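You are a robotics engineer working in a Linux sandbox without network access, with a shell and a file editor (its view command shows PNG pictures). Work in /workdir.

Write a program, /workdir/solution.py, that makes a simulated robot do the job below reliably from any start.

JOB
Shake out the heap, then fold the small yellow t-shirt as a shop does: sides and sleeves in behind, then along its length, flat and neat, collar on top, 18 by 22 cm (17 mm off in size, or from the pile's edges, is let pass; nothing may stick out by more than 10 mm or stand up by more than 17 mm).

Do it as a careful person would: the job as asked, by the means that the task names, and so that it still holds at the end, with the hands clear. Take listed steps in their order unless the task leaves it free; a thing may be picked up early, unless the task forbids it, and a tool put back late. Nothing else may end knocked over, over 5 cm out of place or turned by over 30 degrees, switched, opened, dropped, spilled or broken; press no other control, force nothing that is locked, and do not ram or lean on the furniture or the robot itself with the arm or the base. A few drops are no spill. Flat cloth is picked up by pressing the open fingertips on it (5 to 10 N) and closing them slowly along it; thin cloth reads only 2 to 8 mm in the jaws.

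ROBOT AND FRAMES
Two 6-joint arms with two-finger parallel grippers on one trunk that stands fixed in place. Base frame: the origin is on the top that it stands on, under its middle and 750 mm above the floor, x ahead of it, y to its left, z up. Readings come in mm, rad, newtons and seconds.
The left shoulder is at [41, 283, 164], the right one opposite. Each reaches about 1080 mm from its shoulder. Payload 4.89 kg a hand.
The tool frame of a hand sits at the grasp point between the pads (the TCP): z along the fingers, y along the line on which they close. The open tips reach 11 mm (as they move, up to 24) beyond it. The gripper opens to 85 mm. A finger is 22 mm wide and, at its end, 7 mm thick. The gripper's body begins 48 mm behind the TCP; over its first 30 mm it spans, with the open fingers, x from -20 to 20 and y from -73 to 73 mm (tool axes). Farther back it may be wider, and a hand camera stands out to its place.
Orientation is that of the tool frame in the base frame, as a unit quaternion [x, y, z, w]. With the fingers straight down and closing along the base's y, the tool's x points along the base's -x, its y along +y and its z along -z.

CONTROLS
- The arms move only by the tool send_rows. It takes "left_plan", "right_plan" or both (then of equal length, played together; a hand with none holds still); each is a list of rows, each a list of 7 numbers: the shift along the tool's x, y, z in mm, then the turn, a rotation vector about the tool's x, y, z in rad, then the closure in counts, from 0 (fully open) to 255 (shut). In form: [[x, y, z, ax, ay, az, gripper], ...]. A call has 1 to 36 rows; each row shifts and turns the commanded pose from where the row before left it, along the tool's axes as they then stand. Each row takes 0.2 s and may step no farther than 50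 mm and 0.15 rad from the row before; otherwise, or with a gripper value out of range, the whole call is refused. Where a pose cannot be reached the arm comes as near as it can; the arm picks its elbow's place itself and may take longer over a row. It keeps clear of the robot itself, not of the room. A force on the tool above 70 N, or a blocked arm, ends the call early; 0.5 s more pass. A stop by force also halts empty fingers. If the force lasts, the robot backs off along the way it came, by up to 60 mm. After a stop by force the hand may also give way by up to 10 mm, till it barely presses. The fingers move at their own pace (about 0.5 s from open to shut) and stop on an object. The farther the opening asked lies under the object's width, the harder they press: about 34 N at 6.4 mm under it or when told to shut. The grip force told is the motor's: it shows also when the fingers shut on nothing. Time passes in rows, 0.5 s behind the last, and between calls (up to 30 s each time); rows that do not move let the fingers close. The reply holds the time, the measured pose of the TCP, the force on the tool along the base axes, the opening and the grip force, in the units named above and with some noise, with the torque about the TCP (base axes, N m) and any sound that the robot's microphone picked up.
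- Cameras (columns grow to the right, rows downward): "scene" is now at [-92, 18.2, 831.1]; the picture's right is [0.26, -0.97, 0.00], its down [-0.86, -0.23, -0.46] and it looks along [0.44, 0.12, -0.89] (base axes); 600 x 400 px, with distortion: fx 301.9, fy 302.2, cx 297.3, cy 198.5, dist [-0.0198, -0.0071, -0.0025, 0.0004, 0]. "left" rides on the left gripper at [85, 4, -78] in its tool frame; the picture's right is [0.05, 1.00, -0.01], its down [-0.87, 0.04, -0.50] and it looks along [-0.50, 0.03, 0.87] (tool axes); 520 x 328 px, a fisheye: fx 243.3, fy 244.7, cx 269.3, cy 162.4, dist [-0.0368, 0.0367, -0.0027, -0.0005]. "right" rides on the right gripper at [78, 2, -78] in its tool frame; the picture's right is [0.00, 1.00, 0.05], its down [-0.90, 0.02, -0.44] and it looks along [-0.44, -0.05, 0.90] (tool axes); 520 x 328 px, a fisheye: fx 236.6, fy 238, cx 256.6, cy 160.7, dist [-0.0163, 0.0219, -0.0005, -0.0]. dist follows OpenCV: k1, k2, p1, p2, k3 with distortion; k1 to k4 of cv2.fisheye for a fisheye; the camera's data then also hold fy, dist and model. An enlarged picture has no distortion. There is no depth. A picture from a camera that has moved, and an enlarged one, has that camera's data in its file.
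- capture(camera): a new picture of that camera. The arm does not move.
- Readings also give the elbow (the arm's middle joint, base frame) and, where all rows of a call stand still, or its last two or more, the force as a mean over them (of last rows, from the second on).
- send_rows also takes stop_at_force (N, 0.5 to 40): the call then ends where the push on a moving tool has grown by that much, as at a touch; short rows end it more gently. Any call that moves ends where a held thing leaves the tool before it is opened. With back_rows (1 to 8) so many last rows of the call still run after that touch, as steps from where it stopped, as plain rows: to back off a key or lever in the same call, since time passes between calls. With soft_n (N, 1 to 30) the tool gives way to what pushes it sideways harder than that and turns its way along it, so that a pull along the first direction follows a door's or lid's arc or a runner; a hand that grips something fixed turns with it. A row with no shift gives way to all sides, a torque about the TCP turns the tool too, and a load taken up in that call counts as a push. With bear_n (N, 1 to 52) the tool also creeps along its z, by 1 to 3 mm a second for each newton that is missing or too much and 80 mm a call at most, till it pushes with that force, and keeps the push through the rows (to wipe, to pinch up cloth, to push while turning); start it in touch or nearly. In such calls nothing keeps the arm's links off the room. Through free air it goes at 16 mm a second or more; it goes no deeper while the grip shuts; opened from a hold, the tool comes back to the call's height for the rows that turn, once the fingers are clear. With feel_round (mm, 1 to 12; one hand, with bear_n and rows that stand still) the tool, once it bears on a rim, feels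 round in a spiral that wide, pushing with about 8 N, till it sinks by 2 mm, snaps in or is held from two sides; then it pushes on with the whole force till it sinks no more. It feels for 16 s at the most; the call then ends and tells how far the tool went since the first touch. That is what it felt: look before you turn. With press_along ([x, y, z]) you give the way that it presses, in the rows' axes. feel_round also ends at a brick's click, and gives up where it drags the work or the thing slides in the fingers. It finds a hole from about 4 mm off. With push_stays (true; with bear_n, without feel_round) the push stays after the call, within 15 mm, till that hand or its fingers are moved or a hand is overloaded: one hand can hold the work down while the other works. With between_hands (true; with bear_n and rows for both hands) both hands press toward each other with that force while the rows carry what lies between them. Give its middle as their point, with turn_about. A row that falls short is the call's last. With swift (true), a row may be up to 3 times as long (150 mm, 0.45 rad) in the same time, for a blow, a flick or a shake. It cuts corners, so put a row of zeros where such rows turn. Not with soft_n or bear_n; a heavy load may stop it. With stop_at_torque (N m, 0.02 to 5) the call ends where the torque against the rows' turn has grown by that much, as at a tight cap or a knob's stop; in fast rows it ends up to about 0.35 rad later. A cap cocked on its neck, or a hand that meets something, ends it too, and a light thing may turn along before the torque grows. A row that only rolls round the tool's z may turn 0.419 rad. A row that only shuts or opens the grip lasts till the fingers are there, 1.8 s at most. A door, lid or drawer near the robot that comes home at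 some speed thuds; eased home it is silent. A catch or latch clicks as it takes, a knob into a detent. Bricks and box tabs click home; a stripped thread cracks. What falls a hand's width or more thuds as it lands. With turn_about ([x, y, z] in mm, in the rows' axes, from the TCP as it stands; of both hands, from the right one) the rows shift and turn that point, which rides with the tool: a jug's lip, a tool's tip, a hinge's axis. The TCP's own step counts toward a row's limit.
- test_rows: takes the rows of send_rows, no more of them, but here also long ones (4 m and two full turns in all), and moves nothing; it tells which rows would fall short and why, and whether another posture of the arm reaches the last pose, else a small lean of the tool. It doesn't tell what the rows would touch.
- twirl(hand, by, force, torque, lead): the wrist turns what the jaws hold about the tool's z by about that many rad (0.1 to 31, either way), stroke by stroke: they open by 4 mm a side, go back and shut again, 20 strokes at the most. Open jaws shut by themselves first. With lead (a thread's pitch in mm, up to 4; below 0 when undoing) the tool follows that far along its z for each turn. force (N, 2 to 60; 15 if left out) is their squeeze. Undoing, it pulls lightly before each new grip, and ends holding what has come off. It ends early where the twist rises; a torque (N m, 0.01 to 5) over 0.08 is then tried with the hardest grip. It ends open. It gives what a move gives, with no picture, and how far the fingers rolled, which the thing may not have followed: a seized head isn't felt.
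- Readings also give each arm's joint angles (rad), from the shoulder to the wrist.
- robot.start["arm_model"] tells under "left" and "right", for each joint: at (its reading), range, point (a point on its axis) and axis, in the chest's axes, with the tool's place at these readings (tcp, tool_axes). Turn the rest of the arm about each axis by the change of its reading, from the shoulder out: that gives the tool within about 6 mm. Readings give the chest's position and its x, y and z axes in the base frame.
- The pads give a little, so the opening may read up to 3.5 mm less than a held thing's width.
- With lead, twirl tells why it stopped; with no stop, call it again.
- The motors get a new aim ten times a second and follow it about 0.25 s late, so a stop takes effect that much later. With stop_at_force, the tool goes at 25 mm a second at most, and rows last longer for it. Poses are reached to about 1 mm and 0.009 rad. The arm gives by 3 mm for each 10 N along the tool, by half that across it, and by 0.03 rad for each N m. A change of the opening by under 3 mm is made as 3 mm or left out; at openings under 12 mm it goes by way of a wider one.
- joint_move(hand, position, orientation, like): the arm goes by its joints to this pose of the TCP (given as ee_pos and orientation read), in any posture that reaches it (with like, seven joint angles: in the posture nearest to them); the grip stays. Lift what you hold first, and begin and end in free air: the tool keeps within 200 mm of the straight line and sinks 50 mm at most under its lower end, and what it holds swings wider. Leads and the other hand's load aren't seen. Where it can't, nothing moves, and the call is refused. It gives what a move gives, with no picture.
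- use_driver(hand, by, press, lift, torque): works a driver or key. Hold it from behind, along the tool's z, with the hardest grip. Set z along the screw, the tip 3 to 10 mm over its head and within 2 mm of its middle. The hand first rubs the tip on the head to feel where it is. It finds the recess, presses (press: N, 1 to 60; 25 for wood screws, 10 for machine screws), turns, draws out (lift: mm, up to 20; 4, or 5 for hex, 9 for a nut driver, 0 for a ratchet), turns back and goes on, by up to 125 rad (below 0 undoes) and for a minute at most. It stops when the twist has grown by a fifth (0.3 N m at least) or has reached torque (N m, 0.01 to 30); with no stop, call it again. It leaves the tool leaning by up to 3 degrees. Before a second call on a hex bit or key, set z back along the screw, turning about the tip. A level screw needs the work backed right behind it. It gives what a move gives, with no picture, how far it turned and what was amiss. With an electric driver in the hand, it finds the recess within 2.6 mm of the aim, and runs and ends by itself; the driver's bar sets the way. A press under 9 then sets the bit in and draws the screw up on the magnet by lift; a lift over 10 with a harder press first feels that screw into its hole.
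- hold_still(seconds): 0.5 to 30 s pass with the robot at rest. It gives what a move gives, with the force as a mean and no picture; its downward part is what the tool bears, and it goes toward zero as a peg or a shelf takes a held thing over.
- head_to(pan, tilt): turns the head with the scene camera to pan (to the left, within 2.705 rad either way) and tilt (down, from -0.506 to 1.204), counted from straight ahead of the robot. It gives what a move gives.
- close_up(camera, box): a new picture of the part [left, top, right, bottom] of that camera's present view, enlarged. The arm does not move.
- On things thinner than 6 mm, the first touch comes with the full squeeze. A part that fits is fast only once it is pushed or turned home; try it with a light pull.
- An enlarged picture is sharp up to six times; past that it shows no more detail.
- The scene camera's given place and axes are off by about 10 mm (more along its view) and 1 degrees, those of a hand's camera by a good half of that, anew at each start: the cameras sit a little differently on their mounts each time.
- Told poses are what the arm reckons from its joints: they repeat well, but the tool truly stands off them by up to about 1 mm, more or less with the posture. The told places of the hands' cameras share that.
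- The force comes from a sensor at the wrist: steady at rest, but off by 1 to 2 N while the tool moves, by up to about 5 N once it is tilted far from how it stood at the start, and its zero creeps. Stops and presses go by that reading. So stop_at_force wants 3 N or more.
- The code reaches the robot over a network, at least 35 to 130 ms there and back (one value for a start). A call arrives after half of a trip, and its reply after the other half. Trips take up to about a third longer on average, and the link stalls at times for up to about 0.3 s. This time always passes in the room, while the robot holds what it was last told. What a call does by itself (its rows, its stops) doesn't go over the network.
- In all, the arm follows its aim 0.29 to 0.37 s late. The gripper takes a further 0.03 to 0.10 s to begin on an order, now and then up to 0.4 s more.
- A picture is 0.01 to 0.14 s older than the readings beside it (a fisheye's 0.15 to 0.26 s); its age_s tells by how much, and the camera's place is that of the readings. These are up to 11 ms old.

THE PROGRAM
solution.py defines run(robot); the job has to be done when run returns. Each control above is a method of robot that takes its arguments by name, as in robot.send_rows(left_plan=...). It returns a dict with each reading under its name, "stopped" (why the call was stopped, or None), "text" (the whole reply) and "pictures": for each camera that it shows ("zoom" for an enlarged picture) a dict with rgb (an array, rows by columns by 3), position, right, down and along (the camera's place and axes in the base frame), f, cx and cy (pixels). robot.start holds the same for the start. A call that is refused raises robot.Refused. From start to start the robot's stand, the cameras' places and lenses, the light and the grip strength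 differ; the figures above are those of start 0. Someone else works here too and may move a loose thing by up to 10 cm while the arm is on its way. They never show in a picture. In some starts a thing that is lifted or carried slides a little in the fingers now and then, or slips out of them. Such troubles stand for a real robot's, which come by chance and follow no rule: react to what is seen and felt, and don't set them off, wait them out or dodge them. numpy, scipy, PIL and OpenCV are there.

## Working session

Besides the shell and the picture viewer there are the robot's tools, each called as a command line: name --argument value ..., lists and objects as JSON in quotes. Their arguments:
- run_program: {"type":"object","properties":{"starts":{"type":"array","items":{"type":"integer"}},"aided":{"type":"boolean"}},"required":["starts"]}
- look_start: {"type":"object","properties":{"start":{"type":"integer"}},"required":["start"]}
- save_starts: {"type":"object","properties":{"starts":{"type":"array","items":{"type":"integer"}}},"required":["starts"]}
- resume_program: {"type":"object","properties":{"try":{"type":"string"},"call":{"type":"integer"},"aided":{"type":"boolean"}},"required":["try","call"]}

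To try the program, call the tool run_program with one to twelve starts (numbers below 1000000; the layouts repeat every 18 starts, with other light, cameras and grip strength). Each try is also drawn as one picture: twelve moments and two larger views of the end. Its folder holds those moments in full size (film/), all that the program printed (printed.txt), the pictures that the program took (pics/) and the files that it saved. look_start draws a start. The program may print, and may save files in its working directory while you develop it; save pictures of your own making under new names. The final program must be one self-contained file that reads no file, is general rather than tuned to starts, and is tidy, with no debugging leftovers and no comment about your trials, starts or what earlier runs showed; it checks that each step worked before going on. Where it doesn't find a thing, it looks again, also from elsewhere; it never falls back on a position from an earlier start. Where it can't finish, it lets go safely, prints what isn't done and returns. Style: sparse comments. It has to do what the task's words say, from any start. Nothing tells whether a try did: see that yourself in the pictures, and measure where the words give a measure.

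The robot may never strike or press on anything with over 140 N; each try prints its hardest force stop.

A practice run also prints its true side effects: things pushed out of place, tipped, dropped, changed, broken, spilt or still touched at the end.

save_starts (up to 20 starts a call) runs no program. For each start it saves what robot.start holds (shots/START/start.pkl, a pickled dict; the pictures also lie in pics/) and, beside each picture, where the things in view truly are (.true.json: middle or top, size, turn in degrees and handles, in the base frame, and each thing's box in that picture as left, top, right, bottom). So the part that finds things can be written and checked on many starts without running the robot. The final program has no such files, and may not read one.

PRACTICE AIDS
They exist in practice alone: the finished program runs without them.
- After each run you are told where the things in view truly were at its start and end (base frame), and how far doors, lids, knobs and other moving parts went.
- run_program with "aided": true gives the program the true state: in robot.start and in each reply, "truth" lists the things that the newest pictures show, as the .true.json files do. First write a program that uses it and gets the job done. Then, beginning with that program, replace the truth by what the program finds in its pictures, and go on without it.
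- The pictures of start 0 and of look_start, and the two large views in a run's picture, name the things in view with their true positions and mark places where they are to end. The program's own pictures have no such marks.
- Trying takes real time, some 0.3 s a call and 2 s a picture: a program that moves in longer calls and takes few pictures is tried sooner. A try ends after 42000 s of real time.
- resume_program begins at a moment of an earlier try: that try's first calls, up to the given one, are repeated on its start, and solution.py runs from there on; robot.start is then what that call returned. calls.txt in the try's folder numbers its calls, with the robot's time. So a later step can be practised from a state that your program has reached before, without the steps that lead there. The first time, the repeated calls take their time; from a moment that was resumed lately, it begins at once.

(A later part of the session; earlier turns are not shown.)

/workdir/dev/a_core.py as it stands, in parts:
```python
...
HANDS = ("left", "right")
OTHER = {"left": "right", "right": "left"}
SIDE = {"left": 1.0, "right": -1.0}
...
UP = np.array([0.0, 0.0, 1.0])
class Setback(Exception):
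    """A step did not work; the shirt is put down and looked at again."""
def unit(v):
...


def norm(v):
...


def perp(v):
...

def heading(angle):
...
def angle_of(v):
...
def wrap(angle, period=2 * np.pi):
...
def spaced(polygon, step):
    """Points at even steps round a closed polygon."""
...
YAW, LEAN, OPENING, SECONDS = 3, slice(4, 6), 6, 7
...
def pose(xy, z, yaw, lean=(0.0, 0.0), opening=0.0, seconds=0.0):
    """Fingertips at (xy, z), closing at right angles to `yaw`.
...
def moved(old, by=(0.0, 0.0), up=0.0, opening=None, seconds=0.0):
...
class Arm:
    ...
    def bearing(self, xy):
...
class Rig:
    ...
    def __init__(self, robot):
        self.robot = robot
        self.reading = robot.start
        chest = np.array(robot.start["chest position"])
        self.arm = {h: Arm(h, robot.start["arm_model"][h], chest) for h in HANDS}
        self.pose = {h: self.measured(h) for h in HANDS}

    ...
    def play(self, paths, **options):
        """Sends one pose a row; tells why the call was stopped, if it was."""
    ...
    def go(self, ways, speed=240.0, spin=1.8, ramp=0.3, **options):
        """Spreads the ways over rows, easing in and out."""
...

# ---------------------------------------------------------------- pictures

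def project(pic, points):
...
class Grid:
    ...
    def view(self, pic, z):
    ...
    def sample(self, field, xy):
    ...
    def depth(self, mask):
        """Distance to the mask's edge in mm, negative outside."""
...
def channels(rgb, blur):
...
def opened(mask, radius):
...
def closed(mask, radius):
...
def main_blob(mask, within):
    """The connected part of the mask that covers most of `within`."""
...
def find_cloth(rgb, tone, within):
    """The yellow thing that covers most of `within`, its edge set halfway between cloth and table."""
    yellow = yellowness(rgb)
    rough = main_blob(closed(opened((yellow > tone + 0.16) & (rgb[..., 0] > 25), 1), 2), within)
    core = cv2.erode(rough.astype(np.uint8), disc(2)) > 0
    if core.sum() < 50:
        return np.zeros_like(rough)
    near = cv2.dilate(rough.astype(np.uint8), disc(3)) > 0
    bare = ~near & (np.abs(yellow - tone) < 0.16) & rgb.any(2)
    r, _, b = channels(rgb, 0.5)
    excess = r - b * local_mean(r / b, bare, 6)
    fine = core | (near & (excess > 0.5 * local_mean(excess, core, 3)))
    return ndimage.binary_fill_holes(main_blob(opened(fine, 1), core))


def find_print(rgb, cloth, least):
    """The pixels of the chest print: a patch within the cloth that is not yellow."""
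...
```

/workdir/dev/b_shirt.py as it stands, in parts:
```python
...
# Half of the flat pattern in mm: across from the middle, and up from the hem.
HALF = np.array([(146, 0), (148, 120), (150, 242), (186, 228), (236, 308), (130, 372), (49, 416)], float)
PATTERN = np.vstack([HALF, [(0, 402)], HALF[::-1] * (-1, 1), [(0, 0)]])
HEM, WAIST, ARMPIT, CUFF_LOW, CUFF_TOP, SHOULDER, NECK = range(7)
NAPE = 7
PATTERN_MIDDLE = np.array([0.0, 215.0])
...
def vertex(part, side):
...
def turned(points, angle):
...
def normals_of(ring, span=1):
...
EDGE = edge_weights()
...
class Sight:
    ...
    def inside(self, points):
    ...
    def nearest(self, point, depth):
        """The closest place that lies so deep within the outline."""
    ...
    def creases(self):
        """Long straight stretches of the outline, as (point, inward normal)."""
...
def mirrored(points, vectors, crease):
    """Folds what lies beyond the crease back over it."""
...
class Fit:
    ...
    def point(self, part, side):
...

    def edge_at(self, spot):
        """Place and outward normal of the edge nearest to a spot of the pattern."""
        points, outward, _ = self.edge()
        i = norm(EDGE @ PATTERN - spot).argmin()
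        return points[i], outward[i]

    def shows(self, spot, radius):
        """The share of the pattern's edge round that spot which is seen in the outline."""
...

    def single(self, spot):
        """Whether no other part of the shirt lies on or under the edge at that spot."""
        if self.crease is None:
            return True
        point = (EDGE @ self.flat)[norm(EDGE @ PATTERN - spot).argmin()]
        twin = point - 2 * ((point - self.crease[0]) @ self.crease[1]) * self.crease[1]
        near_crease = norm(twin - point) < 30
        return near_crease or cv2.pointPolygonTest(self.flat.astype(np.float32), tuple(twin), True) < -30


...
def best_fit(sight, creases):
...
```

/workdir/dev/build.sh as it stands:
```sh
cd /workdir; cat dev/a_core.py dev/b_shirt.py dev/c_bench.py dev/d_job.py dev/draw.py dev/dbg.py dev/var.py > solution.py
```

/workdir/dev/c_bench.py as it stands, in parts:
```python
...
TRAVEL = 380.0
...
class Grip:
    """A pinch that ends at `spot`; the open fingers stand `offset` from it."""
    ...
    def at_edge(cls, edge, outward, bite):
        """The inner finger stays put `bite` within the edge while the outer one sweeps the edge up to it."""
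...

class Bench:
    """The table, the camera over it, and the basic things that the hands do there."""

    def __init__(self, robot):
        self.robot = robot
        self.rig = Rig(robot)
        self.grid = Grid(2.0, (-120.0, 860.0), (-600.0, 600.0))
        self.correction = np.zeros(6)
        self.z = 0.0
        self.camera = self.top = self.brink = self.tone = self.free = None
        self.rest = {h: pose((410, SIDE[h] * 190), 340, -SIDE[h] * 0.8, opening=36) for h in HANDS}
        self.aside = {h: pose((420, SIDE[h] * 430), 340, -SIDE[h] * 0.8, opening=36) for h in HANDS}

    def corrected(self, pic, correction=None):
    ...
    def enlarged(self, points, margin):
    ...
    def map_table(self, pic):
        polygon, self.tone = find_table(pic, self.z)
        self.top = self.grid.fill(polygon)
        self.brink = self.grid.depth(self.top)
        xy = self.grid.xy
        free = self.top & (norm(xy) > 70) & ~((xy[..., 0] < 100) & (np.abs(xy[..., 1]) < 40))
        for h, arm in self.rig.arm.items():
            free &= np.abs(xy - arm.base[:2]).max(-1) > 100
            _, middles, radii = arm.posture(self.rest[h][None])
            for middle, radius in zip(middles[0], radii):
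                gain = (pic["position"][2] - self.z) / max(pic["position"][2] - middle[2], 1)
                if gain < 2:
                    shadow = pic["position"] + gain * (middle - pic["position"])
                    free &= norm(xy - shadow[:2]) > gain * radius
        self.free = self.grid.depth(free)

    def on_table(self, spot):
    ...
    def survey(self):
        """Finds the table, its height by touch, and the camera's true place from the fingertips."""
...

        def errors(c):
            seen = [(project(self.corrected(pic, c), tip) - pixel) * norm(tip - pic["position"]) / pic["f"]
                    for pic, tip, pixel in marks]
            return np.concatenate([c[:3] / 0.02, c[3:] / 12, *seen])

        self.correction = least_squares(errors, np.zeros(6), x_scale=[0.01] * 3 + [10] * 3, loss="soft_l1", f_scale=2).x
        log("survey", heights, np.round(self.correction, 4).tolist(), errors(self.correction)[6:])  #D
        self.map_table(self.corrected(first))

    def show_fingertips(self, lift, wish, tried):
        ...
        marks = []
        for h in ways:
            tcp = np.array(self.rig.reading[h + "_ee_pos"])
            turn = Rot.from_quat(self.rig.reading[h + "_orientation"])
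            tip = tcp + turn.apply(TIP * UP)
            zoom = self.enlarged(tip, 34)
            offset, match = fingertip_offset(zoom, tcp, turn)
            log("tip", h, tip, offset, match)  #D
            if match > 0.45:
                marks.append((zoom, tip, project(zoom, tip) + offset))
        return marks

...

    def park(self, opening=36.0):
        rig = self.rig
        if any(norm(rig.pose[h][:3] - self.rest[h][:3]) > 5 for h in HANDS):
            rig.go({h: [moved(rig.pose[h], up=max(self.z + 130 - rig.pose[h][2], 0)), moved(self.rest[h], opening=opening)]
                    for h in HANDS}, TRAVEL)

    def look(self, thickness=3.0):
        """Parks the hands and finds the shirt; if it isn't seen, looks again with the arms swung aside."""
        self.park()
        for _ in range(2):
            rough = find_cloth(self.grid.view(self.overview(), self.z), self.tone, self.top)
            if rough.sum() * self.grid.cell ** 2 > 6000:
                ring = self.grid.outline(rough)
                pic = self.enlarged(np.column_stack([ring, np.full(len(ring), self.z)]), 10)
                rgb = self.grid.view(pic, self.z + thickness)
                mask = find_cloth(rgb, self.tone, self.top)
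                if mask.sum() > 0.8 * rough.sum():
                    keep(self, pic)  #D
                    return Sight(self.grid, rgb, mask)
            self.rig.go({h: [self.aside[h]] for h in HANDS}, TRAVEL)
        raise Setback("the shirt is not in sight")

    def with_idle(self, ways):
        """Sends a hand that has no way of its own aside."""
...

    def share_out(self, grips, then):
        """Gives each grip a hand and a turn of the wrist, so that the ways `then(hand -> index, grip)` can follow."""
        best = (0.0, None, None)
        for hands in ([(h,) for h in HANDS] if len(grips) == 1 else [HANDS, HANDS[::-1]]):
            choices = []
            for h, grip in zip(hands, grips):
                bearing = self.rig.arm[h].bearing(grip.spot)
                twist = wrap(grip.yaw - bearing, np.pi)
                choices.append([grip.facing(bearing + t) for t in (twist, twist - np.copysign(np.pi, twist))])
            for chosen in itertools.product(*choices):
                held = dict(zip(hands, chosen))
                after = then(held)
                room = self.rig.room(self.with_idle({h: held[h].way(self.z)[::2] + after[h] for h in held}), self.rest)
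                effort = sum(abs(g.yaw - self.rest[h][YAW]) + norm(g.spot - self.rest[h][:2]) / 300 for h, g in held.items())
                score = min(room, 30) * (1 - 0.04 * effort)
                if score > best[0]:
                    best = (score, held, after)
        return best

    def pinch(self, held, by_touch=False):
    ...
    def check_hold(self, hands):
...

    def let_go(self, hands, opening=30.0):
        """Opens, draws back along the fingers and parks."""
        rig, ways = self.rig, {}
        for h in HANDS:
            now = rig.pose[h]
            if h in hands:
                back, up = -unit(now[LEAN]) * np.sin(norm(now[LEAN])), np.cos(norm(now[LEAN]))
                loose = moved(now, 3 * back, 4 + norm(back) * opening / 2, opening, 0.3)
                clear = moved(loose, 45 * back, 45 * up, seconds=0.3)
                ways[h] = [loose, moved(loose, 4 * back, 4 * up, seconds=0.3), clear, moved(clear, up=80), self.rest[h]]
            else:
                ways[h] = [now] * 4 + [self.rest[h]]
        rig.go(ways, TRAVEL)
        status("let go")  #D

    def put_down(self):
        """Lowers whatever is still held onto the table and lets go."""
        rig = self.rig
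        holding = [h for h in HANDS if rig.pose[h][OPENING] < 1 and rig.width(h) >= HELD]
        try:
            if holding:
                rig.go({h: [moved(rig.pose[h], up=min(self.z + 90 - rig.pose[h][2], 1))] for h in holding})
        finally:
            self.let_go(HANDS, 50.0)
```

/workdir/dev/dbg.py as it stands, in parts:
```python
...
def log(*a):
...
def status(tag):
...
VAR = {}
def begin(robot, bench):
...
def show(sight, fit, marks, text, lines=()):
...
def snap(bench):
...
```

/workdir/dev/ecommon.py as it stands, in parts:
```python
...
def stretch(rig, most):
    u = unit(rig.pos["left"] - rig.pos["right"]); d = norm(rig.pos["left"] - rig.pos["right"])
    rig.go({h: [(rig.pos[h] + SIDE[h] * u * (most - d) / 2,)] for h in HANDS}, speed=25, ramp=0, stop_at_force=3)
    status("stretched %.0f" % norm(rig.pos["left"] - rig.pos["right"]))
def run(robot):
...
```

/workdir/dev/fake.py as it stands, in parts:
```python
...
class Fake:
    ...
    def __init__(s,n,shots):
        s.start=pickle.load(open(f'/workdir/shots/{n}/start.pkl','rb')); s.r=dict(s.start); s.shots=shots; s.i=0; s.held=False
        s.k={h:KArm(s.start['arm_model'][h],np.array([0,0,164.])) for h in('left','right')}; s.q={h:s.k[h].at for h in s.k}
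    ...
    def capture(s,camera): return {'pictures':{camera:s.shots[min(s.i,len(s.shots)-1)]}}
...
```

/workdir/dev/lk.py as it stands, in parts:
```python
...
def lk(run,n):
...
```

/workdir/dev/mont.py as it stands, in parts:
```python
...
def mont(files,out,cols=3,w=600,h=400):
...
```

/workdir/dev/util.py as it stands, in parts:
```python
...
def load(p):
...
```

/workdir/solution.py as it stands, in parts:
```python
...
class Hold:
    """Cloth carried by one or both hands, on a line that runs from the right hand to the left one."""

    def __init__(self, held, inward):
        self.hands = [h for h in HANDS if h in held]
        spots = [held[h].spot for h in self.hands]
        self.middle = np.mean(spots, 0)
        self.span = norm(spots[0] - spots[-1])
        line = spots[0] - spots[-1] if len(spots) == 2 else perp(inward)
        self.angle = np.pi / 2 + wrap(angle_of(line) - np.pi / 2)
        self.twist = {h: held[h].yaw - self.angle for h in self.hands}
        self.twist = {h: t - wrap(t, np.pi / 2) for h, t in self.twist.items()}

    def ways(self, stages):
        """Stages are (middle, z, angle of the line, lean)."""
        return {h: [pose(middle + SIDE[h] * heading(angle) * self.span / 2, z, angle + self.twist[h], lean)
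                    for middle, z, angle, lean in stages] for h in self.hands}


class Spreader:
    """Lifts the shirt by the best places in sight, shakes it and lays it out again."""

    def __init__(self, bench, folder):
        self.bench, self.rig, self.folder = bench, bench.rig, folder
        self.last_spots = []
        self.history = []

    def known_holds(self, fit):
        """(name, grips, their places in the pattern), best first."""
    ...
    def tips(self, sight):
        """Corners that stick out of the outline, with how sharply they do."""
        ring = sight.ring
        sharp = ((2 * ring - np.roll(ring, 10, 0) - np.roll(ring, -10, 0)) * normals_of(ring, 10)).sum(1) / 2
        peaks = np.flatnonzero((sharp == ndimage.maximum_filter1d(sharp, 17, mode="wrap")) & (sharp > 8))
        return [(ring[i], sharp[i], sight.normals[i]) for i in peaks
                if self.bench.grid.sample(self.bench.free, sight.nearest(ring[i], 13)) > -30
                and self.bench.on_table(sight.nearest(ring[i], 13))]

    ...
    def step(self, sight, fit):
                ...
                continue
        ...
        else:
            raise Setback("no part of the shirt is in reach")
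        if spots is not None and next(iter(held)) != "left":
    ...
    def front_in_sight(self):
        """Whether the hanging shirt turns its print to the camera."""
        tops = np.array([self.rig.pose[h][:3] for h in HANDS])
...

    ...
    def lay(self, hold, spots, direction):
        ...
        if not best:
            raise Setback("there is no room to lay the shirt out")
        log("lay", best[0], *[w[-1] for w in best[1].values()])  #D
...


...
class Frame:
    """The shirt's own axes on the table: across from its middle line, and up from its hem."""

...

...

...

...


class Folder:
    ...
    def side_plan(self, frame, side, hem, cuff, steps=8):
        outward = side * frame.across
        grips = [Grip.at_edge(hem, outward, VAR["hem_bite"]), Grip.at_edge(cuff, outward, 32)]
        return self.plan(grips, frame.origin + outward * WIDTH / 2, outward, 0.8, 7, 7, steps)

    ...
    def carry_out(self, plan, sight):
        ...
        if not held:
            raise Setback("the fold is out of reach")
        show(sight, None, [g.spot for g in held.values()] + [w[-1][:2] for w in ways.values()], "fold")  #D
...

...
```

View /workdir/m1.png

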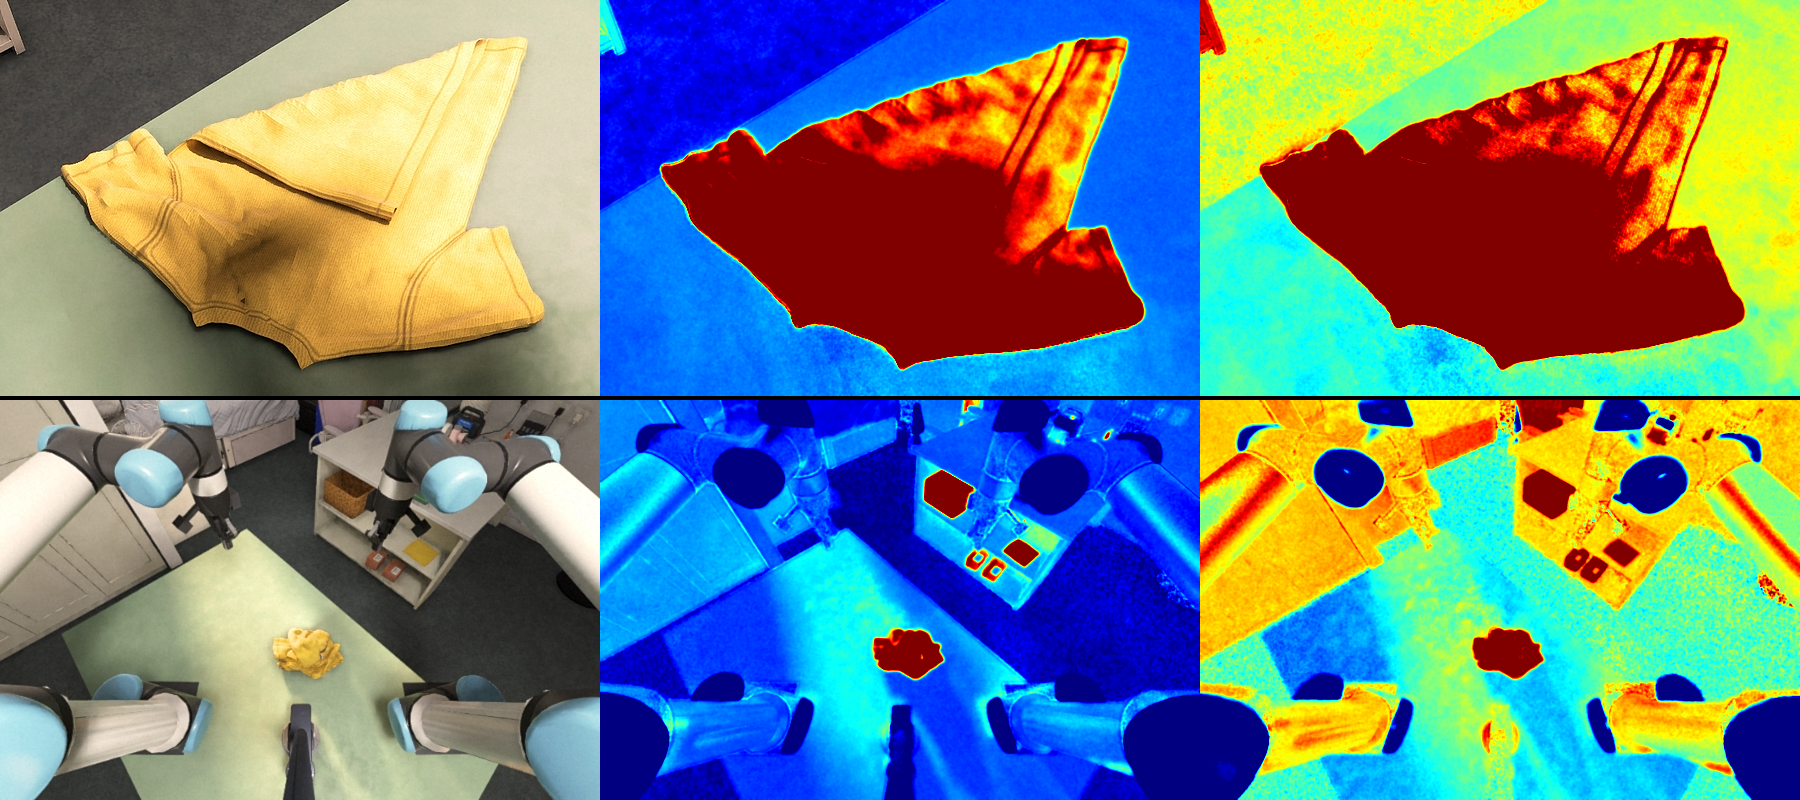

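```bash
cd /workdir; mkdir -p dev/old; cp dev/[abcd]_*.py dev/old/; python3 - <<'E'
import re
def sub(f,a,b,n=1):
    s=open(f).read(); assert a in s,(f,a); open(f,'w').write(s.replace(a,b,n))
A='dev/a_core.py'
sub(A,'''    rough = main_blob(closed(opened((yellow > tone + 0.16) & (rgb[..., 0] > 25), 1), 2), within)
''','''    r, g, b = channels(rgb, 0.5)
    least = tone + np.interp(r, (232, 250), (0.16, 0.1))
    rough = main_blob(closed(opened((yellow > least) & (r > 30), 1), 2), within)
''')
sub(A,'''    r, _, b = channels(rgb, 0.5)
    excess''','''    excess''')
sub(A,'''    return ndimage.binary_fill_holes(main_blob(opened(fine, 1), core))
''','''    cloth = ndimage.binary_fill_holes(main_blob(opened(fine, 1), core))
    bays = opened(ndimage.binary_fill_holes(closed(cloth, 22)) & ~cloth & within, 2)
    blue = opened(bays & (b > 1.05 * g), 1)
    return ndimage.binary_fill_holes(closed(cloth | main_blob(bays, blue), 3)) if blue.sum() > 20 else cloth
''')
B='dev/b_shirt.py'
sub(B,'[(146, 0), (148, 120), (150, 242), (186, 228), (236, 308), (130, 372), (49, 416)]','[(150, 0), (151, 125), (153, 250), (191, 238), (240, 318), (130, 382), (50, 424)]')
sub(B,'(0, 402)','(0, 409)')
sub(B,'''    def edge_at(self, spot):
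        """Place and outward normal of the edge nearest to a spot of the pattern."""
        points, outward, _ = self.edge()
        i = norm(EDGE @ PATTERN - spot).argmin()
        return points[i], outward[i]
''','''    def axes_at(self, part, side):
        """The pattern's outward and upward directions as they lie at that vertex."""
        i = vertex(part, side)
        axes = turned(np.array([(side, 0.0), (0.0, 1.0)]), angle_of(self.flat[NAPE] - self.flat[-1]) - np.pi / 2)
        return mirrored(self.flat[[i, i]], axes, self.crease)[1]
''')
sub(B,'''        near_crease = norm(twin - point) < 30
        return near_crease or cv2''','''        return norm(twin - point) < near_crease or cv2''')
sub(B,'def single(self, spot):','def single(self, spot, near_crease=50.0):')
C='dev/c_bench.py'
sub(C,'self.camera = self.top = self.brink = self.tone = self.free = None','self.camera = self.tone = self.top = self.brink = self.clear = self.free = None')
sub(C,'''        free = self.top & (norm(xy) > 70) & ~((xy[..., 0] < 100) & (np.abs(xy[..., 1]) < 40))
        for h, arm in self.rig.arm.items():
            free &= np.abs(xy - arm.base[:2]).max(-1) > 100
''','''        clear = norm(xy) > 60
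        free = self.top & ~((xy[..., 0] < 90) & (np.abs(xy[..., 1]) < 35))
        for h, arm in self.rig.arm.items():
            clear &= np.abs(xy - arm.base[:2]).max(-1) > 100
''')
sub(C,'''        self.free = self.grid.depth(free)
''','''        self.clear, self.free = self.grid.depth(clear), self.grid.depth(free & clear)
''')
sub(C,'if match > 0.45:','if match > 0.52:')
sub(C,'''        def errors(c):
            seen = [(project(self.corrected(pic, c), tip) - pixel) * norm(tip - pic["position"]) / pic["f"]
                    for pic, tip, pixel in marks]
            return np.concatenate([c[:3] / 0.02, c[3:] / 12, *seen])

        self.correction = least_squares(errors, np.zeros(6), x_scale=[0.01] * 3 + [10] * 3, loss="soft_l1", f_scale=2).x
        log("survey", heights, np.round(self.correction, 4).tolist(), errors(self.correction)[6:])  #D
''','''        def errors(c, used):
            seen = [(project(self.corrected(pic, c), tip) - pixel) * norm(tip - pic["position"]) / pic["f"]
                    for pic, tip, pixel in used]
            return np.concatenate([c[:3] / 0.02, c[3:] / 12, *seen])

        subsets = [used for count in range(max(len(marks) - 2, 0), len(marks) + 1)
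                   for used in itertools.combinations(marks, count)]
        fits = [least_squares(errors, np.zeros(6), x_scale=[0.01] * 3 + [10] * 3, args=(used,)) for used in subsets]
        self.correction = min(fits, key=lambda fit: fit.cost - 5 * len(fit.fun)).x
        log("survey", heights, np.round(self.correction, 4).tolist(), errors(self.correction, marks)[6:])  #D
''')
s=open(C).read()
a=s.index('    def park(self'); b=s.index('    def look(self')
s=s[:a]+'''    def park(self, first=None, opening=36.0):
        """Brings the hands, after the ways `first`, to where they hide nothing."""
        rig = self.rig
        if first is None:
            if all(norm(rig.pose[h][:3] - self.rest[h][:3]) < 5 for h in HANDS):
                return
            first = {h: [pose(p, max(p[2], self.z + 130), p[YAW], opening=p[OPENING])] for h, p in rig.pose.items()}
        start = {h: first[h][-1] for h in HANDS}
        rest = {h: moved(self.rest[h], opening=opening) for h in HANDS}
        options = [{h: [rest[h]] for h in HANDS}]
        options += [{h: [self.aside[h]] * 2 + [rest[h]], OTHER[h]: [start[OTHER[h]]] + [rest[OTHER[h]]] * 2} for h in HANDS]
        ways = max(options, key=lambda ways: min(rig.room(ways, start), 3))
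        rig.go({h: first[h] + ways[h] for h in HANDS}, TRAVEL)

'''+s[b:]
a=s.index('    def let_go(self'); b=s.index('    def put_down(self')
s=s[:a]+'''    def let_go(self, hands, opening=28.0):
        now = self.rig.pose
        self.park({h: retreat(now[h], opening) if h in hands else [now[h]] * 4 for h in HANDS})

'''+s[b:]
s=s.replace('''class Bench:''','''def retreat(now, opening=28.0):
    """Opens, draws back along the fingers and rises."""
    back, up = -unit(now[LEAN]) * np.sin(norm(now[LEAN])), np.cos(norm(now[LEAN]))
    loose = moved(now, 3 * back, 4 + norm(back) * opening / 2, opening, 0.3)
    clear = moved(loose, 45 * back, 45 * up, seconds=0.3)
    return [loose, moved(loose, 4 * back, 4 * up, seconds=0.3), clear, pose(clear, clear[2] + 80, now[YAW], opening=opening)]


def with_retreat(ways):
    return {h: way + retreat(way[-1])[2:] for h, way in ways.items()}


class Bench:''')
s=s.replace('''room = self.rig.room(self.with_idle({h: held[h].way(self.z)[::2] + after[h] for h in held}), self.rest)''','''ways = {h: held[h].way(self.z)[::2] + after[h] for h in held}
                room = self.rig.room(self.with_idle(with_retreat(ways) if lets_go else ways), self.rest)''')
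s=s.replace('def share_out(self, grips, then):','def share_out(self, grips, then, lets_go=False):').replace('`then(hand -> index, grip)`','`then(held)`')
open(C,'w').write(s)
E
cat > dev/d_job.py <<'E'


# ---------------------------------------------------------------- folding

WIDTH, LENGTH = 180.0, 220.0
ACROSS, UPWARD = np.eye(2)


class Frame:
    """The shirt's own axes on the table: across from its middle line, and up from its hem."""

    def __init__(self, origin, axis):
        self.origin, self.axis = origin, unit(axis)
        self.across = -perp(self.axis)

    @classmethod
    def of(cls, vertices):
        def mean(part):
            return (vertices[vertex(part, 1)] + vertices[vertex(part, -1)]) / 2
        return cls(mean(HEM), mean(NECK) - mean(HEM))

    def to_table(self, points):
        points = np.asarray(points, float)
        return self.origin + points[..., :1] * self.across + points[..., 1:] * self.axis

    def to_shirt(self, points):
        return (points - self.origin) @ np.stack([self.across, self.axis], 1)

    def edge(self, sight, starts, way):
        """Where lines from the starts leave the outline for the last time, all in the shirt's axes."""
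        points = np.asarray(starts, float)[:, None] + np.arange(400.0, 0, -1)[:, None] * way
        last = (sight.inside(self.to_table(points)) > 0).argmax(1)
        return points[np.arange(len(points)), last] + way / 2

    def side(self, sight, side, heights):
        return self.edge(sight, np.outer(heights, UPWARD), side * ACROSS)[:, 0]

    def centred(self, heights, middles):
        slope, offset = np.polyfit(heights, middles, 1)
        return Frame(self.to_table((offset, 0)), self.axis + slope * self.across)


def arc(start, line, outward, table, style, lean, steps):
    """The way of a hand that folds what it holds over the line through `line`."""
    rise, bend, layers = style
    radius = (start[:2] - line) @ outward
    turn = 2 * wrap(angle_of(perp(outward)) - start[YAW], np.pi)
    way = []
    for share in np.arange(1, steps + 1) / steps:
        gone = (2 * radius - bend) * (1 - np.cos(np.pi * share)) / 2
        z = start[2] + share * (table + layers + 9 * np.sin(lean) - start[2]) + rise * radius * np.sin(np.pi * share)
        way.append(pose(start[:2] - gone * outward, z, start[YAW] + share * turn,
                        start[LEAN] + share * (lean * outward - start[LEAN]), seconds=2.0 / steps))
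    return way


SIDE_FOLD = (0.8, 7.0, 9.0)
LEANS = (0.7, 0.45, 0.2)
SIDE_HEIGHTS = np.arange(30.0, 361, 15)


class Folder:
    def __init__(self, bench):
        self.bench, self.rig = bench, bench.rig

    def plan(self, grips, line, outward, style, steps):
        z = self.bench.z
        for lean in LEANS:
            def arcs(held):
                return {h: arc(pose(g.spot, z + 2, g.yaw), line, outward, z, style, lean, steps) for h, g in held.items()}
            ease, held, ways = self.bench.share_out(grips, arcs, lets_go=True)
            if held:
                return ease * lean / LEANS[0], held, ways
        return 0.0, None, None

    def side_plan(self, frame, side, hem, cuff, steps=8):
        outward = side * frame.across
        grips = [Grip.at_edge(frame.to_table(hem), outward, VAR["hem_bite"]), Grip.at_edge(frame.to_table(cuff), outward, 30)]
        return self.plan(grips, frame.origin + outward * WIDTH / 2, outward, SIDE_FOLD, steps)

    def length_plan(self, frame, shoulders, line, steps=8):
        grips = [Grip.at_edge(edge, frame.axis, VAR["shoulder_bite"]) for edge in frame.to_table(shoulders)]
        return self.plan(grips, frame.to_table((0, line)), frame.axis, (VAR["rise"], 14.0, 14.0), steps)

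    def ease(self, frame, side):
        """How freely the arms could go on folding a shirt that lay there with that side still open."""
        first = self.side_plan(frame, side, (HALF[HEM] + (0, 16)) * (side, 1), HALF[CUFF_TOP] * (side, 1), 2)[0]
        return first and min(first, self.length_plan(frame, [(68, 412), (-68, 412)], 208, 2)[0])

    def carry_out(self, plan, sight):
        _, held, ways = plan
        if not held:
            raise Setback("the fold is out of reach")
        show(sight, None, [g.spot for g in held.values()] + [w[-1][:2] for w in ways.values()], "fold %.1f" % norm(ways["left"][-1][LEAN]))  #D
        self.bench.pinch(held)
        snap(self.bench)  #D
        self.rig.go(ways, 170)
        status("folded")  #D
        snap(self.bench)  #D
        self.bench.check_hold(held)
        self.bench.let_go(held)

    def half_folded(self, fit):
        """The frame and the open side of a shirt that lies flat on its front with one side folded in, else None."""
        if fit is None or fit.crease is None or fit.sight.print is not None:
            return None
        sight, frame = fit.sight, Frame.of(fit.flat)
        if abs(fit.crease[1] @ frame.across) < 0.98:
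            return None
        side = np.sign(fit.crease[1] @ frame.across)
        frame = frame.centred(SIDE_HEIGHTS, frame.side(sight, -side, SIDE_HEIGHTS) + side * WIDTH / 2)
        crease = -side * frame.side(sight, -side, SIDE_HEIGHTS) - WIDTH / 2
        body = side * frame.side(sight, side, SIDE_HEIGHTS[SIDE_HEIGHTS < 200])
        hem = frame.edge(sight, [(side * x, 100) for x in range(-75, 130, 15)], -UPWARD)[:, 1]
        reach, top = (frame.to_shirt(sight.ring) * (side, 1)).max(0)
        log("half", fit.misfit, "crease", crease.astype(int), "body", body.astype(int), "hem", hem.astype(int), reach, top)  #D
        if np.abs(crease).max() < 10 and abs(body.mean() - HALF[WAIST, 0]) < 22 and np.ptp(body) < 25 and np.ptp(hem) < 25 and reach - body[-1] > 60:
            return frame, side
        return None

    def fold(self, sight, frame, side):
        ring = frame.to_shirt(sight.ring) * (side, 1)
        reach = ring[:, 0].max()
        cuff = (side * reach, ring[ring[:, 0] > reach - 25, 1].mean())
        width = frame.side(sight, side, [35])[0]
        hem = frame.edge(sight, [(width - side * 18, 100)], -UPWARD)[0, 1] + 16
        self.carry_out(self.side_plan(frame, side, (frame.side(sight, side, [hem])[0], hem), cuff), sight)

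        sight = self.bench.look(5)
        sides = [frame.side(sight, s, SIDE_HEIGHTS) for s in (side, -side)]
        log("strip", *[s.astype(int) for s in sides])  #D
        frame = frame.centred(SIDE_HEIGHTS, np.mean(sides, 0))
        top = frame.to_shirt(sight.ring)[:, 1].max()
        shoulders = frame.edge(sight, [(68, 250), (-68, 250)], UPWARD)
        self.carry_out(self.length_plan(frame, shoulders, top - 216), sight)
        sight = self.bench.look(10)
        p = frame.to_shirt(sight.ring); log("packet", top, p.min(0), p.max(0))  #D
        show(sight, None, [], "end", [frame.to_table([(-90, top - 216), (90, top - 216), (90, top - 436), (-90, top - 436)])])  #D
        side_views(self.bench, sight.middle)  #D


# ---------------------------------------------------------------- shaking out

HANG_AT = np.array([300.0, 0.0])
LONGEST = 540.0
DRAG = 30.0
UNKNOWN_BY_ONE = np.array([(-30, -40), (30, -40), (100, 300), (50, 460), (-50, 460), (-100, 300)], float)
SIDE_GRIPS = HALF[[HEM, CUFF_TOP]] + [(-24, 20), (-29, 0)]
# Corners worth holding together: two parts, whether on the same side (1) or not (-1), and how good that is.
PAIRS = [(HEM, CUFF_TOP, 1, 3.0), (HEM, CUFF_TOP, -1, 1.8), (HEM, HEM, -1, 1.5), (CUFF_TOP, CUFF_TOP, -1, 1.6),
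         (HEM, NECK, 1, 1.2), (HEM, NECK, -1, 1.1), (SHOULDER, SHOULDER, -1, 0.9), (CUFF_TOP, NECK, -1, 1.0)]


class Hold:
    """Cloth carried by one or both hands, on a line that runs from the right hand to the left one."""

    def __init__(self, held, inward):
        self.hands = [h for h in HANDS if h in held]
        spots = [held[h].spot for h in self.hands]
        self.middle = np.mean(spots, 0)
        self.span = norm(spots[0] - spots[-1])
        line = spots[0] - spots[-1] if len(spots) == 2 else perp(inward)
        self.angle = np.pi / 2 + wrap(angle_of(line) - np.pi / 2)
        self.twist = {h: held[h].yaw - self.angle for h in self.hands}
        self.twist = {h: t - wrap(t, np.pi) for h, t in self.twist.items()}

    def ways(self, stages):
        """Stages are (middle, z, angle of the line, lean)."""
        return {h: [pose(middle + SIDE[h] * heading(angle) * self.span / 2, z, angle + self.twist[h], lean)
                    for middle, z, angle, lean in stages] for h in self.hands}


def hanging(points, spots):
    """Points of the pattern as (toward the first spot, down from the hands) when it is held at two spots."""
    along, middle = unit(spots[0] - spots[1]), spots.mean(0)
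    below = perp(along) * np.sign(perp(along) @ (PATTERN_MIDDLE - middle))
    return (points - middle) @ np.stack([along, below], 1)


def hanging_shape(spots, span):
    if span == 0:
        return UNKNOWN_BY_ONE
    if spots is None:
        drop = np.clip(650 - 0.7 * span, 280, 440)
        points = np.array([(190, 0.6 * drop), (110, drop), (-110, drop), (-190, 0.6 * drop)])
    else:
        points = hanging(PATTERN, spots)
        points[:, 1] = np.abs(points[:, 1])
    points = np.vstack([points, (span / 2, -35), (-span / 2, -35)])
    return cv2.convexHull(points.astype(np.float32))[:, 0].astype(float)


class Spreader:
    """Lifts the shirt by the best places in sight, shakes it and lays it out again."""

    def __init__(self, bench, folder):
        self.bench, self.rig, self.folder = bench, bench.rig, folder
        self.last_spots = []
        self.history = []

    def known_holds(self, fit):
        """(worth, name, grips, their places in the pattern)."""
        holds = []
        for (first, second, same, worth), side in itertools.product(PAIRS, (1, -1)):
            parts = [(first, side), (second, same * side)]
            spots = PATTERN[[vertex(*part) for part in parts]]
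            corners = [fit.point(*part) for part in parts]
            if not all(fit.single(spot) and abs(fit.sight.inside(c)) < 25 for spot, c in zip(spots, corners)):
                continue
            worth += min(fit.shows(spot, 35) for spot in spots) - fit.misfit / 300
            if (first, second, same) == (HEM, CUFF_TOP, 1):
                worth += 0.001 * (fit.sight.middle[0] - corners[1][0])
                holds.append((worth, "side", self.side_grips(fit, side), SIDE_GRIPS * (side, 1)))
            else:
                spots = spots + [20 * unit(PATTERN_MIDDLE - spot) for spot in spots]
                holds.append((worth, (first, second, same), self.tip_grips(fit.sight, *corners), spots))
        return holds

    @staticmethod
    def side_grips(fit, side):
        grips, ring = [], fit.sight.ring
        outward = perp(unit(SIDE_GRIPS[0] - SIDE_GRIPS[1]))
        for part, spot, pointing in zip((HEM, CUFF_TOP), SIDE_GRIPS, [(0.7, -0.7), (0.97, 0.25)]):
            axes, guess = fit.axes_at(part, side), fit.point(part, side)
            corner = ring[(ring @ (pointing @ axes) - 0.25 * norm(ring - guess) - 99 * (norm(ring - guess) > 45)).argmax()]
            spot = fit.sight.nearest(corner + (spot - HALF[part] + 2 * np.array(pointing)) @ axes, 12)
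            grips.append(Grip.at_edge(spot + 27 * outward @ axes, outward @ axes, 27))
        return grips

    @staticmethod
    def tip_grips(sight, *tips):
        spots = [sight.nearest(tip, 13) for tip in tips]
        along = spots[0] - (spots[1] if len(spots) == 2 else sight.middle)
        return [Grip(spot, angle_of(along), 40.0) for spot in spots]

    def tips(self, sight):
        """Corners that stick out of the outline, with how sharply they do."""
        ring = sight.ring
        sharp = ((2 * ring - np.roll(ring, 10, 0) - np.roll(ring, -10, 0)) * normals_of(ring, 10)).sum(1) / 2
        peaks = np.flatnonzero((sharp == ndimage.maximum_filter1d(sharp, 17, mode="wrap")) & (sharp > 8))
        return [(ring[i], sharp[i], sight.normals[i]) for i in peaks
                if self.bench.grid.sample(self.bench.free, sight.nearest(ring[i], 13)) > -30]

    def blind_holds(self, sight):
        tips, holds = self.tips(sight), []
        for (a, sharp_a, _), (b, sharp_b, _) in itertools.combinations(tips, 2):
            again = len(self.last_spots) == 2 and all(norm(np.array(self.last_spots) - p).min() < 80 for p in (a, b))
            if norm(a - b) > 390 and not again:
                holds.append((0.3 + (norm(a - b) + 2 * (sharp_a + sharp_b)) / 2000, "ends", self.tip_grips(sight, a, b), None))
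        for tip, sharp, outward in tips:
            hidden = max(outward @ unit(tip - self.bench.camera["position"][:2]) - 0.2, 0) * (sight.cover < 0.35)
            again = any(norm(tip - old) < 100 for old in self.last_spots)
            worth = (norm(tip - sight.middle) + 3 * sharp - 120 * hidden - 150 * again) / 2000
            holds.append((worth, "tip", self.tip_grips(sight, tip), None))
        return holds + [(-3.0, "middle", [Grip(sight.nearest(sight.middle, 25), 0.0, 40.0)], None)]

    def choose(self, sight, fit):
        holds = (self.known_holds(fit) if fit else []) + self.blind_holds(sight)
        holds.sort(key=lambda hold: 0.6 * self.history[-3:].count(hold[1]) * (hold[3] is not None) - hold[0])
        log("holds", [(round(h[0], 1), h[1]) for h in holds[:6]])  #D
        for _, name, grips, spots in holds:
            if all(self.bench.on_table(g.spot) for g in grips):
                _, held, ways = self.bench.share_out(grips, lambda held: self.lift_ways(held, sight, spots))
                if held:
                    self.history.append(name)
                    return name, held, ways, spots if spots is None or next(iter(held)) == "left" else spots[::-1]
        raise Setback("no part of the shirt is in reach")

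    def step(self, sight, fit):
        """Tells whether the shirt was laid out by one of its sides, with that side folded in."""
        name, held, ways, spots = self.choose(sight, fit)
        self.last_spots = [g.spot for g in held.values()]
        show(sight, fit, self.last_spots, str(name))  #D
        self.bench.pinch(held, by_touch=sight.cover < 0.55)
        self.rig.go(ways)
        self.bench.check_hold(held)
        hold = Hold(held, sight.middle - self.last_spots[0])
        hold.middle = self.hang_place()
        if len(held) == 2:
            hold.angle, hold.span = np.pi / 2, self.stretch()
            log("span", hold.span, spots is not None and norm(spots[0] - spots[1]))  #D
            if spots is not None and abs(hold.span - norm(spots[0] - spots[1])) > 40:
                name, spots = "ends", None
        self.shake(hold)
        ways = self.plan_side_lay(hold, spots) if name == "side" else self.plan_lay(hold, spots)
        self.rig.go(ways, 230)
        status("laid")  #D
        if name == "side": snap(self.bench)  #D
        self.last_spots = [self.rig.pose[h][:2] for h in held]
        self.bench.check_hold(held)
        self.bench.let_go(held)
        return name == "side"

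    def hang_place(self):
        line = np.stack([np.arange(220.0, HANG_AT[0] + 60, 10), np.zeros(14)], 1)
        return line[np.minimum(self.bench.grid.sample(self.bench.free, line), 220).argmax()]

    def lift_ways(self, held, sight, spots):
        hold = Hold(held, sight.middle - next(iter(held.values())).spot)
        z = self.bench.z
        first = {h: pose(g.spot + 0.3 * (sight.middle - hold.middle), z + 150, g.yaw) for h, g in held.items()}
        height = hanging_shape(spots, hold.span)[:, 1].max() + 45
        if len(held) == 2:
            hold.span = max(hold.span - 15, 170 if spots is None else min(norm(spots[0] - spots[1]) - 70, hold.span + 60), 170)
        top = hold.ways([(self.hang_place(), z + height, np.pi / 2 if len(held) == 2 else hold.angle, np.zeros(2))])
        return {h: [first[h]] + top[h] for h in held}

    def stretch(self):
        rig = self.rig
        spare = LONGEST - (rig.pose["left"][1] - rig.pose["right"][1])
        if spare > 4:
            rig.go({h: [moved(rig.pose[h], (0, SIDE[h] * spare / 2))] for h in HANDS}, 25, ramp=0, stop_at_force=3.2)
        status("stretched")  #D
        self.bench.check_hold(HANDS)
        return rig.pose["left"][1] - rig.pose["right"][1] - 10

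    def shake(self, hold):
        z = self.rig.pose[hold.hands[0]][2]
        swings = [(0, 0), (60, 0), (-60, 30), (70, -20), (-60, 30), (40, 0), (0, 0)]
        stages = [(hold.middle + (ahead, 0), z + up, hold.angle, np.zeros(2)) for ahead, up in swings]
        stopped = self.rig.play(hold.ways(stages), swift=True)
        if stopped:
            raise Setback(stopped)
        self.bench.check_hold(hold.hands)

    def front_in_sight(self):
        """Whether the hanging shirt turns its print to the camera."""
        tops = np.array([self.rig.pose[h][:3] for h in HANDS])
        sheet = np.vstack([tops, tops[::-1] - 330 * UP])
        pic = self.bench.enlarged(sheet, 45)
        within = cv2.fillConvexPoly(np.zeros(pic["rgb"].shape[:2], np.uint8), project(pic, sheet).astype(np.int32), 1) > 0
        cloth = find_cloth(pic["rgb"], self.bench.tone, within)
        log("front", find_print(pic["rgb"], cloth & within, 40).sum())  #D
        return find_print(pic["rgb"], cloth & within, 40).any()

    def places(self, hold, shape, lying, prefer=0):
        """Where the cloth could be drawn out, best first, as (worth, the hands' middle at the end, their line, travel)."""
        bench, two = self.bench, len(hold.hands) == 2
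        drop = shape[:, 1].max() + DRAG
        hang = np.linspace((shape[:, 0].min(), drop), (shape[:, 0].max(), drop), 12)
        middles = bench.grid.xy[::8, ::8][bench.free[::8, ::8] > 70]
        middles = middles[norm(middles - HANG_AT) < 300]
        options = []
        for turn in np.radians(np.arange(-80, 81, 8) if two else np.arange(-180, 180, 15)):
            for sign in (1, -1) if two else (-1,):
                line = heading(hold.angle + turn)
                travel = sign * perp(line)
                axes = np.array([line, -travel])
                ends = middles - lying.mean(0) @ axes

                def least(field, points):
                    return bench.grid.sample(field, ends[:, None] + points @ axes).min(1)

                clear = np.min([least(bench.free, spaced(lying, 35)), least(bench.clear, spaced(shape, 35)),
                                least(bench.clear, hang) - 10, least(bench.brink, hang[3:-3]) + 90], 0)
                awkward = 4 * abs(turn) + 45 * (sign == -prefer) if two else 25 * abs(travel[0]) + 2 * abs(turn)
                worth = np.minimum(clear, 35) - 0.04 * norm(middles - (330, 0)) - awkward
                order = np.argsort(-worth)
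                options += [(worth[i], ends[i], hold.angle + turn, travel) for i in [*order[:8], *order[8:80:4]]]
        return sorted(options, key=lambda option: -option[0])

    def lay_ways(self, hold, drop, end, angle, travel, lean):
        path = [(drop + DRAG, drop + 30, 0), (drop + DRAG - 8, drop, 0), (0.5 * drop + 12, 0.5 * drop, 0.3),
                (50, 32, 1), (0, 14, 1)]
        return hold.ways([(end - before * travel, self.bench.z + up, angle, -share * lean * travel) for before, up, share in path])

    def plan_lay(self, hold, spots):
        shape = hanging_shape(spots, hold.span)
        for worth, *place in self.places(hold, shape, shape):
            for lean in (0.5, 0.2):
                ways = self.lay_ways(hold, shape[:, 1].max(), *place, lean)
                if self.rig.room(with_retreat(ways)) > 5:
                    log("lay", worth, *place)  #D
                    return ways
        raise Setback("there is no room to lay the shirt out")

    def plan_side_lay(self, hold, spots):
        """Lays the shirt out, on its front if there is room for that, and folds the held side in."""
        side = np.sign(spots[0, 0])
        pattern = hanging(PATTERN, spots)
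        lying = hanging(np.minimum(PATTERN * (side, 1), (WIDTH / 2, np.inf)) * (side, 1), spots)
        best = (-np.inf, None)
        for worth, end, angle, travel in self.places(hold, pattern, lying, 1 if self.front_in_sight() else -1):
            if worth <= best[0] + 3:
                break
            laid = self.lay_ways(hold, pattern[:, 1].max(), end, angle, travel, 0.0)
            if self.rig.room(laid) < 5:
                continue
            frame = Frame.of(end + pattern @ np.array([heading(angle), -travel]))
            held_side = np.sign(travel @ frame.across)
            outward, last = held_side * frame.across, {h: way[-1] for h, way in laid.items()}
            for lean in LEANS:
                folded = {h: arc(last[h], frame.origin + outward * WIDTH / 2, outward, self.bench.z, SIDE_FOLD, lean, 8)
                          for h in HANDS}
                if self.rig.room(with_retreat(folded), last) > 5:
                    worth -= 30 * (LEANS[0] - lean)
                    if worth > best[0]:
                        worth -= np.interp(self.folder.ease(frame, -held_side), (0, 4, 18), (100, 30, 0))
                    if worth > best[0]:
                        best = (worth, {h: laid[h] + [moved(last[h], seconds=0.3)] + folded[h] for h in HANDS})
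                        VAR["planned"] = (worth, end, angle, travel, lean, frame.origin, frame.axis)  #D
                    break
        if not best[1]:
            raise Setback("there is no room to lay the shirt out")
        log("side lay", *VAR["planned"])  #D
        return best[1]


def run(robot):
    bench = Bench(robot)
    begin(robot, bench)  #D
    bench.survey()
    folder = Folder(bench)
    spreader = Spreader(bench, folder)
    by_side = False
    for _ in range(7):
        try:
            sight = bench.look()
            fit = best_fit(sight, [None] + sight.creases()) if sight.cover > 0.48 else None
            log("look", sight.cover, fit and fit.misfit)  #D
            ready, by_side = by_side and folder.half_folded(fit), False
            if ready:
                folder.fold(sight, *ready)
                return
            by_side = spreader.step(sight, fit)
        except Setback as trouble:
            log("SETBACK", trouble, bench.rig.reading["text"][-1200:].replace("\n", "|"))  #D
            bench.put_down()
    show(bench.look(), None, [], "gave up")  #D
E
cat >> dev/dbg.py <<'E'
def side_views(bench, middle):
    rig = bench.rig
    for h in HANDS:
        best = None
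        for a in np.radians(np.arange(0, 360, 15)):
            d = heading(a); bearing = rig.arm[h].bearing(middle)
            p = pose(middle - 130 * d, bench.z + 140, bearing + wrap(a - bearing), 0.45 * d, 85)
            if rig.room(bench.with_idle({h: [moved(p, up=80), p]}), bench.rest) > 10:
                s = d @ (0.2, -SIDE[h])
                if not best or s > best[0]: best = (s, p)
        if best:
            rig.go(bench.with_idle({h: [moved(best[1], up=80), best[1]]}), TRAVEL)
            bench.robot.capture(camera=h); bench.park()
E
cat > dev/var.py <<'E'
def variant(k):
    return dict(hem_bite=[18, 25][k % 2], shoulder_bite=[18, 25][k % 2], rise=[0.55, 0.8][k // 2 % 2], snap=1)
_run = run
def run(robot):
    try: _run(robot)
    except Exception: log(traceback.format_exc()); status("fail")
E
sh dev/build.sh
cat > dev/t2.py <<'E'
exec(open('/workdir/dev/lk.py').read())
import os; os.chdir('/tmp')
class R: pass
ims=[]; VAR.update(variant(0))
for n in map(int,sys.argv[1:]):
    r=R(); r.start=pickle.load(open(f'/workdir/shots/{n}/start.pkl','rb')); b=Bench(r); b.z=-5
    pic=r.start['pictures']['scene']; b.map_table(pic); f=Folder(b); s=Spreader(b,f)
    for front in (0,1):
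      for flip in (1,-1):
        spots=SIDE_GRIPS[::flip]; span=norm(spots[0]-spots[1])
        held={h:Grip((300,SIDE[h]*span/2),-SIDE[h]*np.pi/2) for h in HANDS}
        hold=Hold(held,None); b.rig.pose={h:pose(g.spot,480,g.yaw) for h,g in held.items()}
        s.front_in_sight=lambda:front
        im=b.grid.view(pic,b.z)[...,::-1].copy(); t=time.time()
        try:
            w=s.plan_side_lay(hold,spots); worth,end,angle,travel,lean,o,ax=VAR['planned']
            px=lambda p:b.grid.pixel(p).astype(np.int32)
            cv2.polylines(im,[px(Frame(o,ax).to_table(PATTERN))],True,(0,0,255),2)
            for h in w: cv2.polylines(im,[px(np.array(w[h]))],False,(255,0,0),2)
            txt='%d f%d w%.0f l%.1f %.1fs'%(n,front,worth,lean,time.time()-t)
        except Setback: txt='%d none'%n
        cv2.putText(im,txt,(5,40),0,1.3,(255,255,255),3); ims.append(im)
mont(ims,'/workdir/m1.png',8,240,196)
E
python3 dev/t2.py 0 1 3 5 6 7 8 9 11 17
```

```text
(no output)
```

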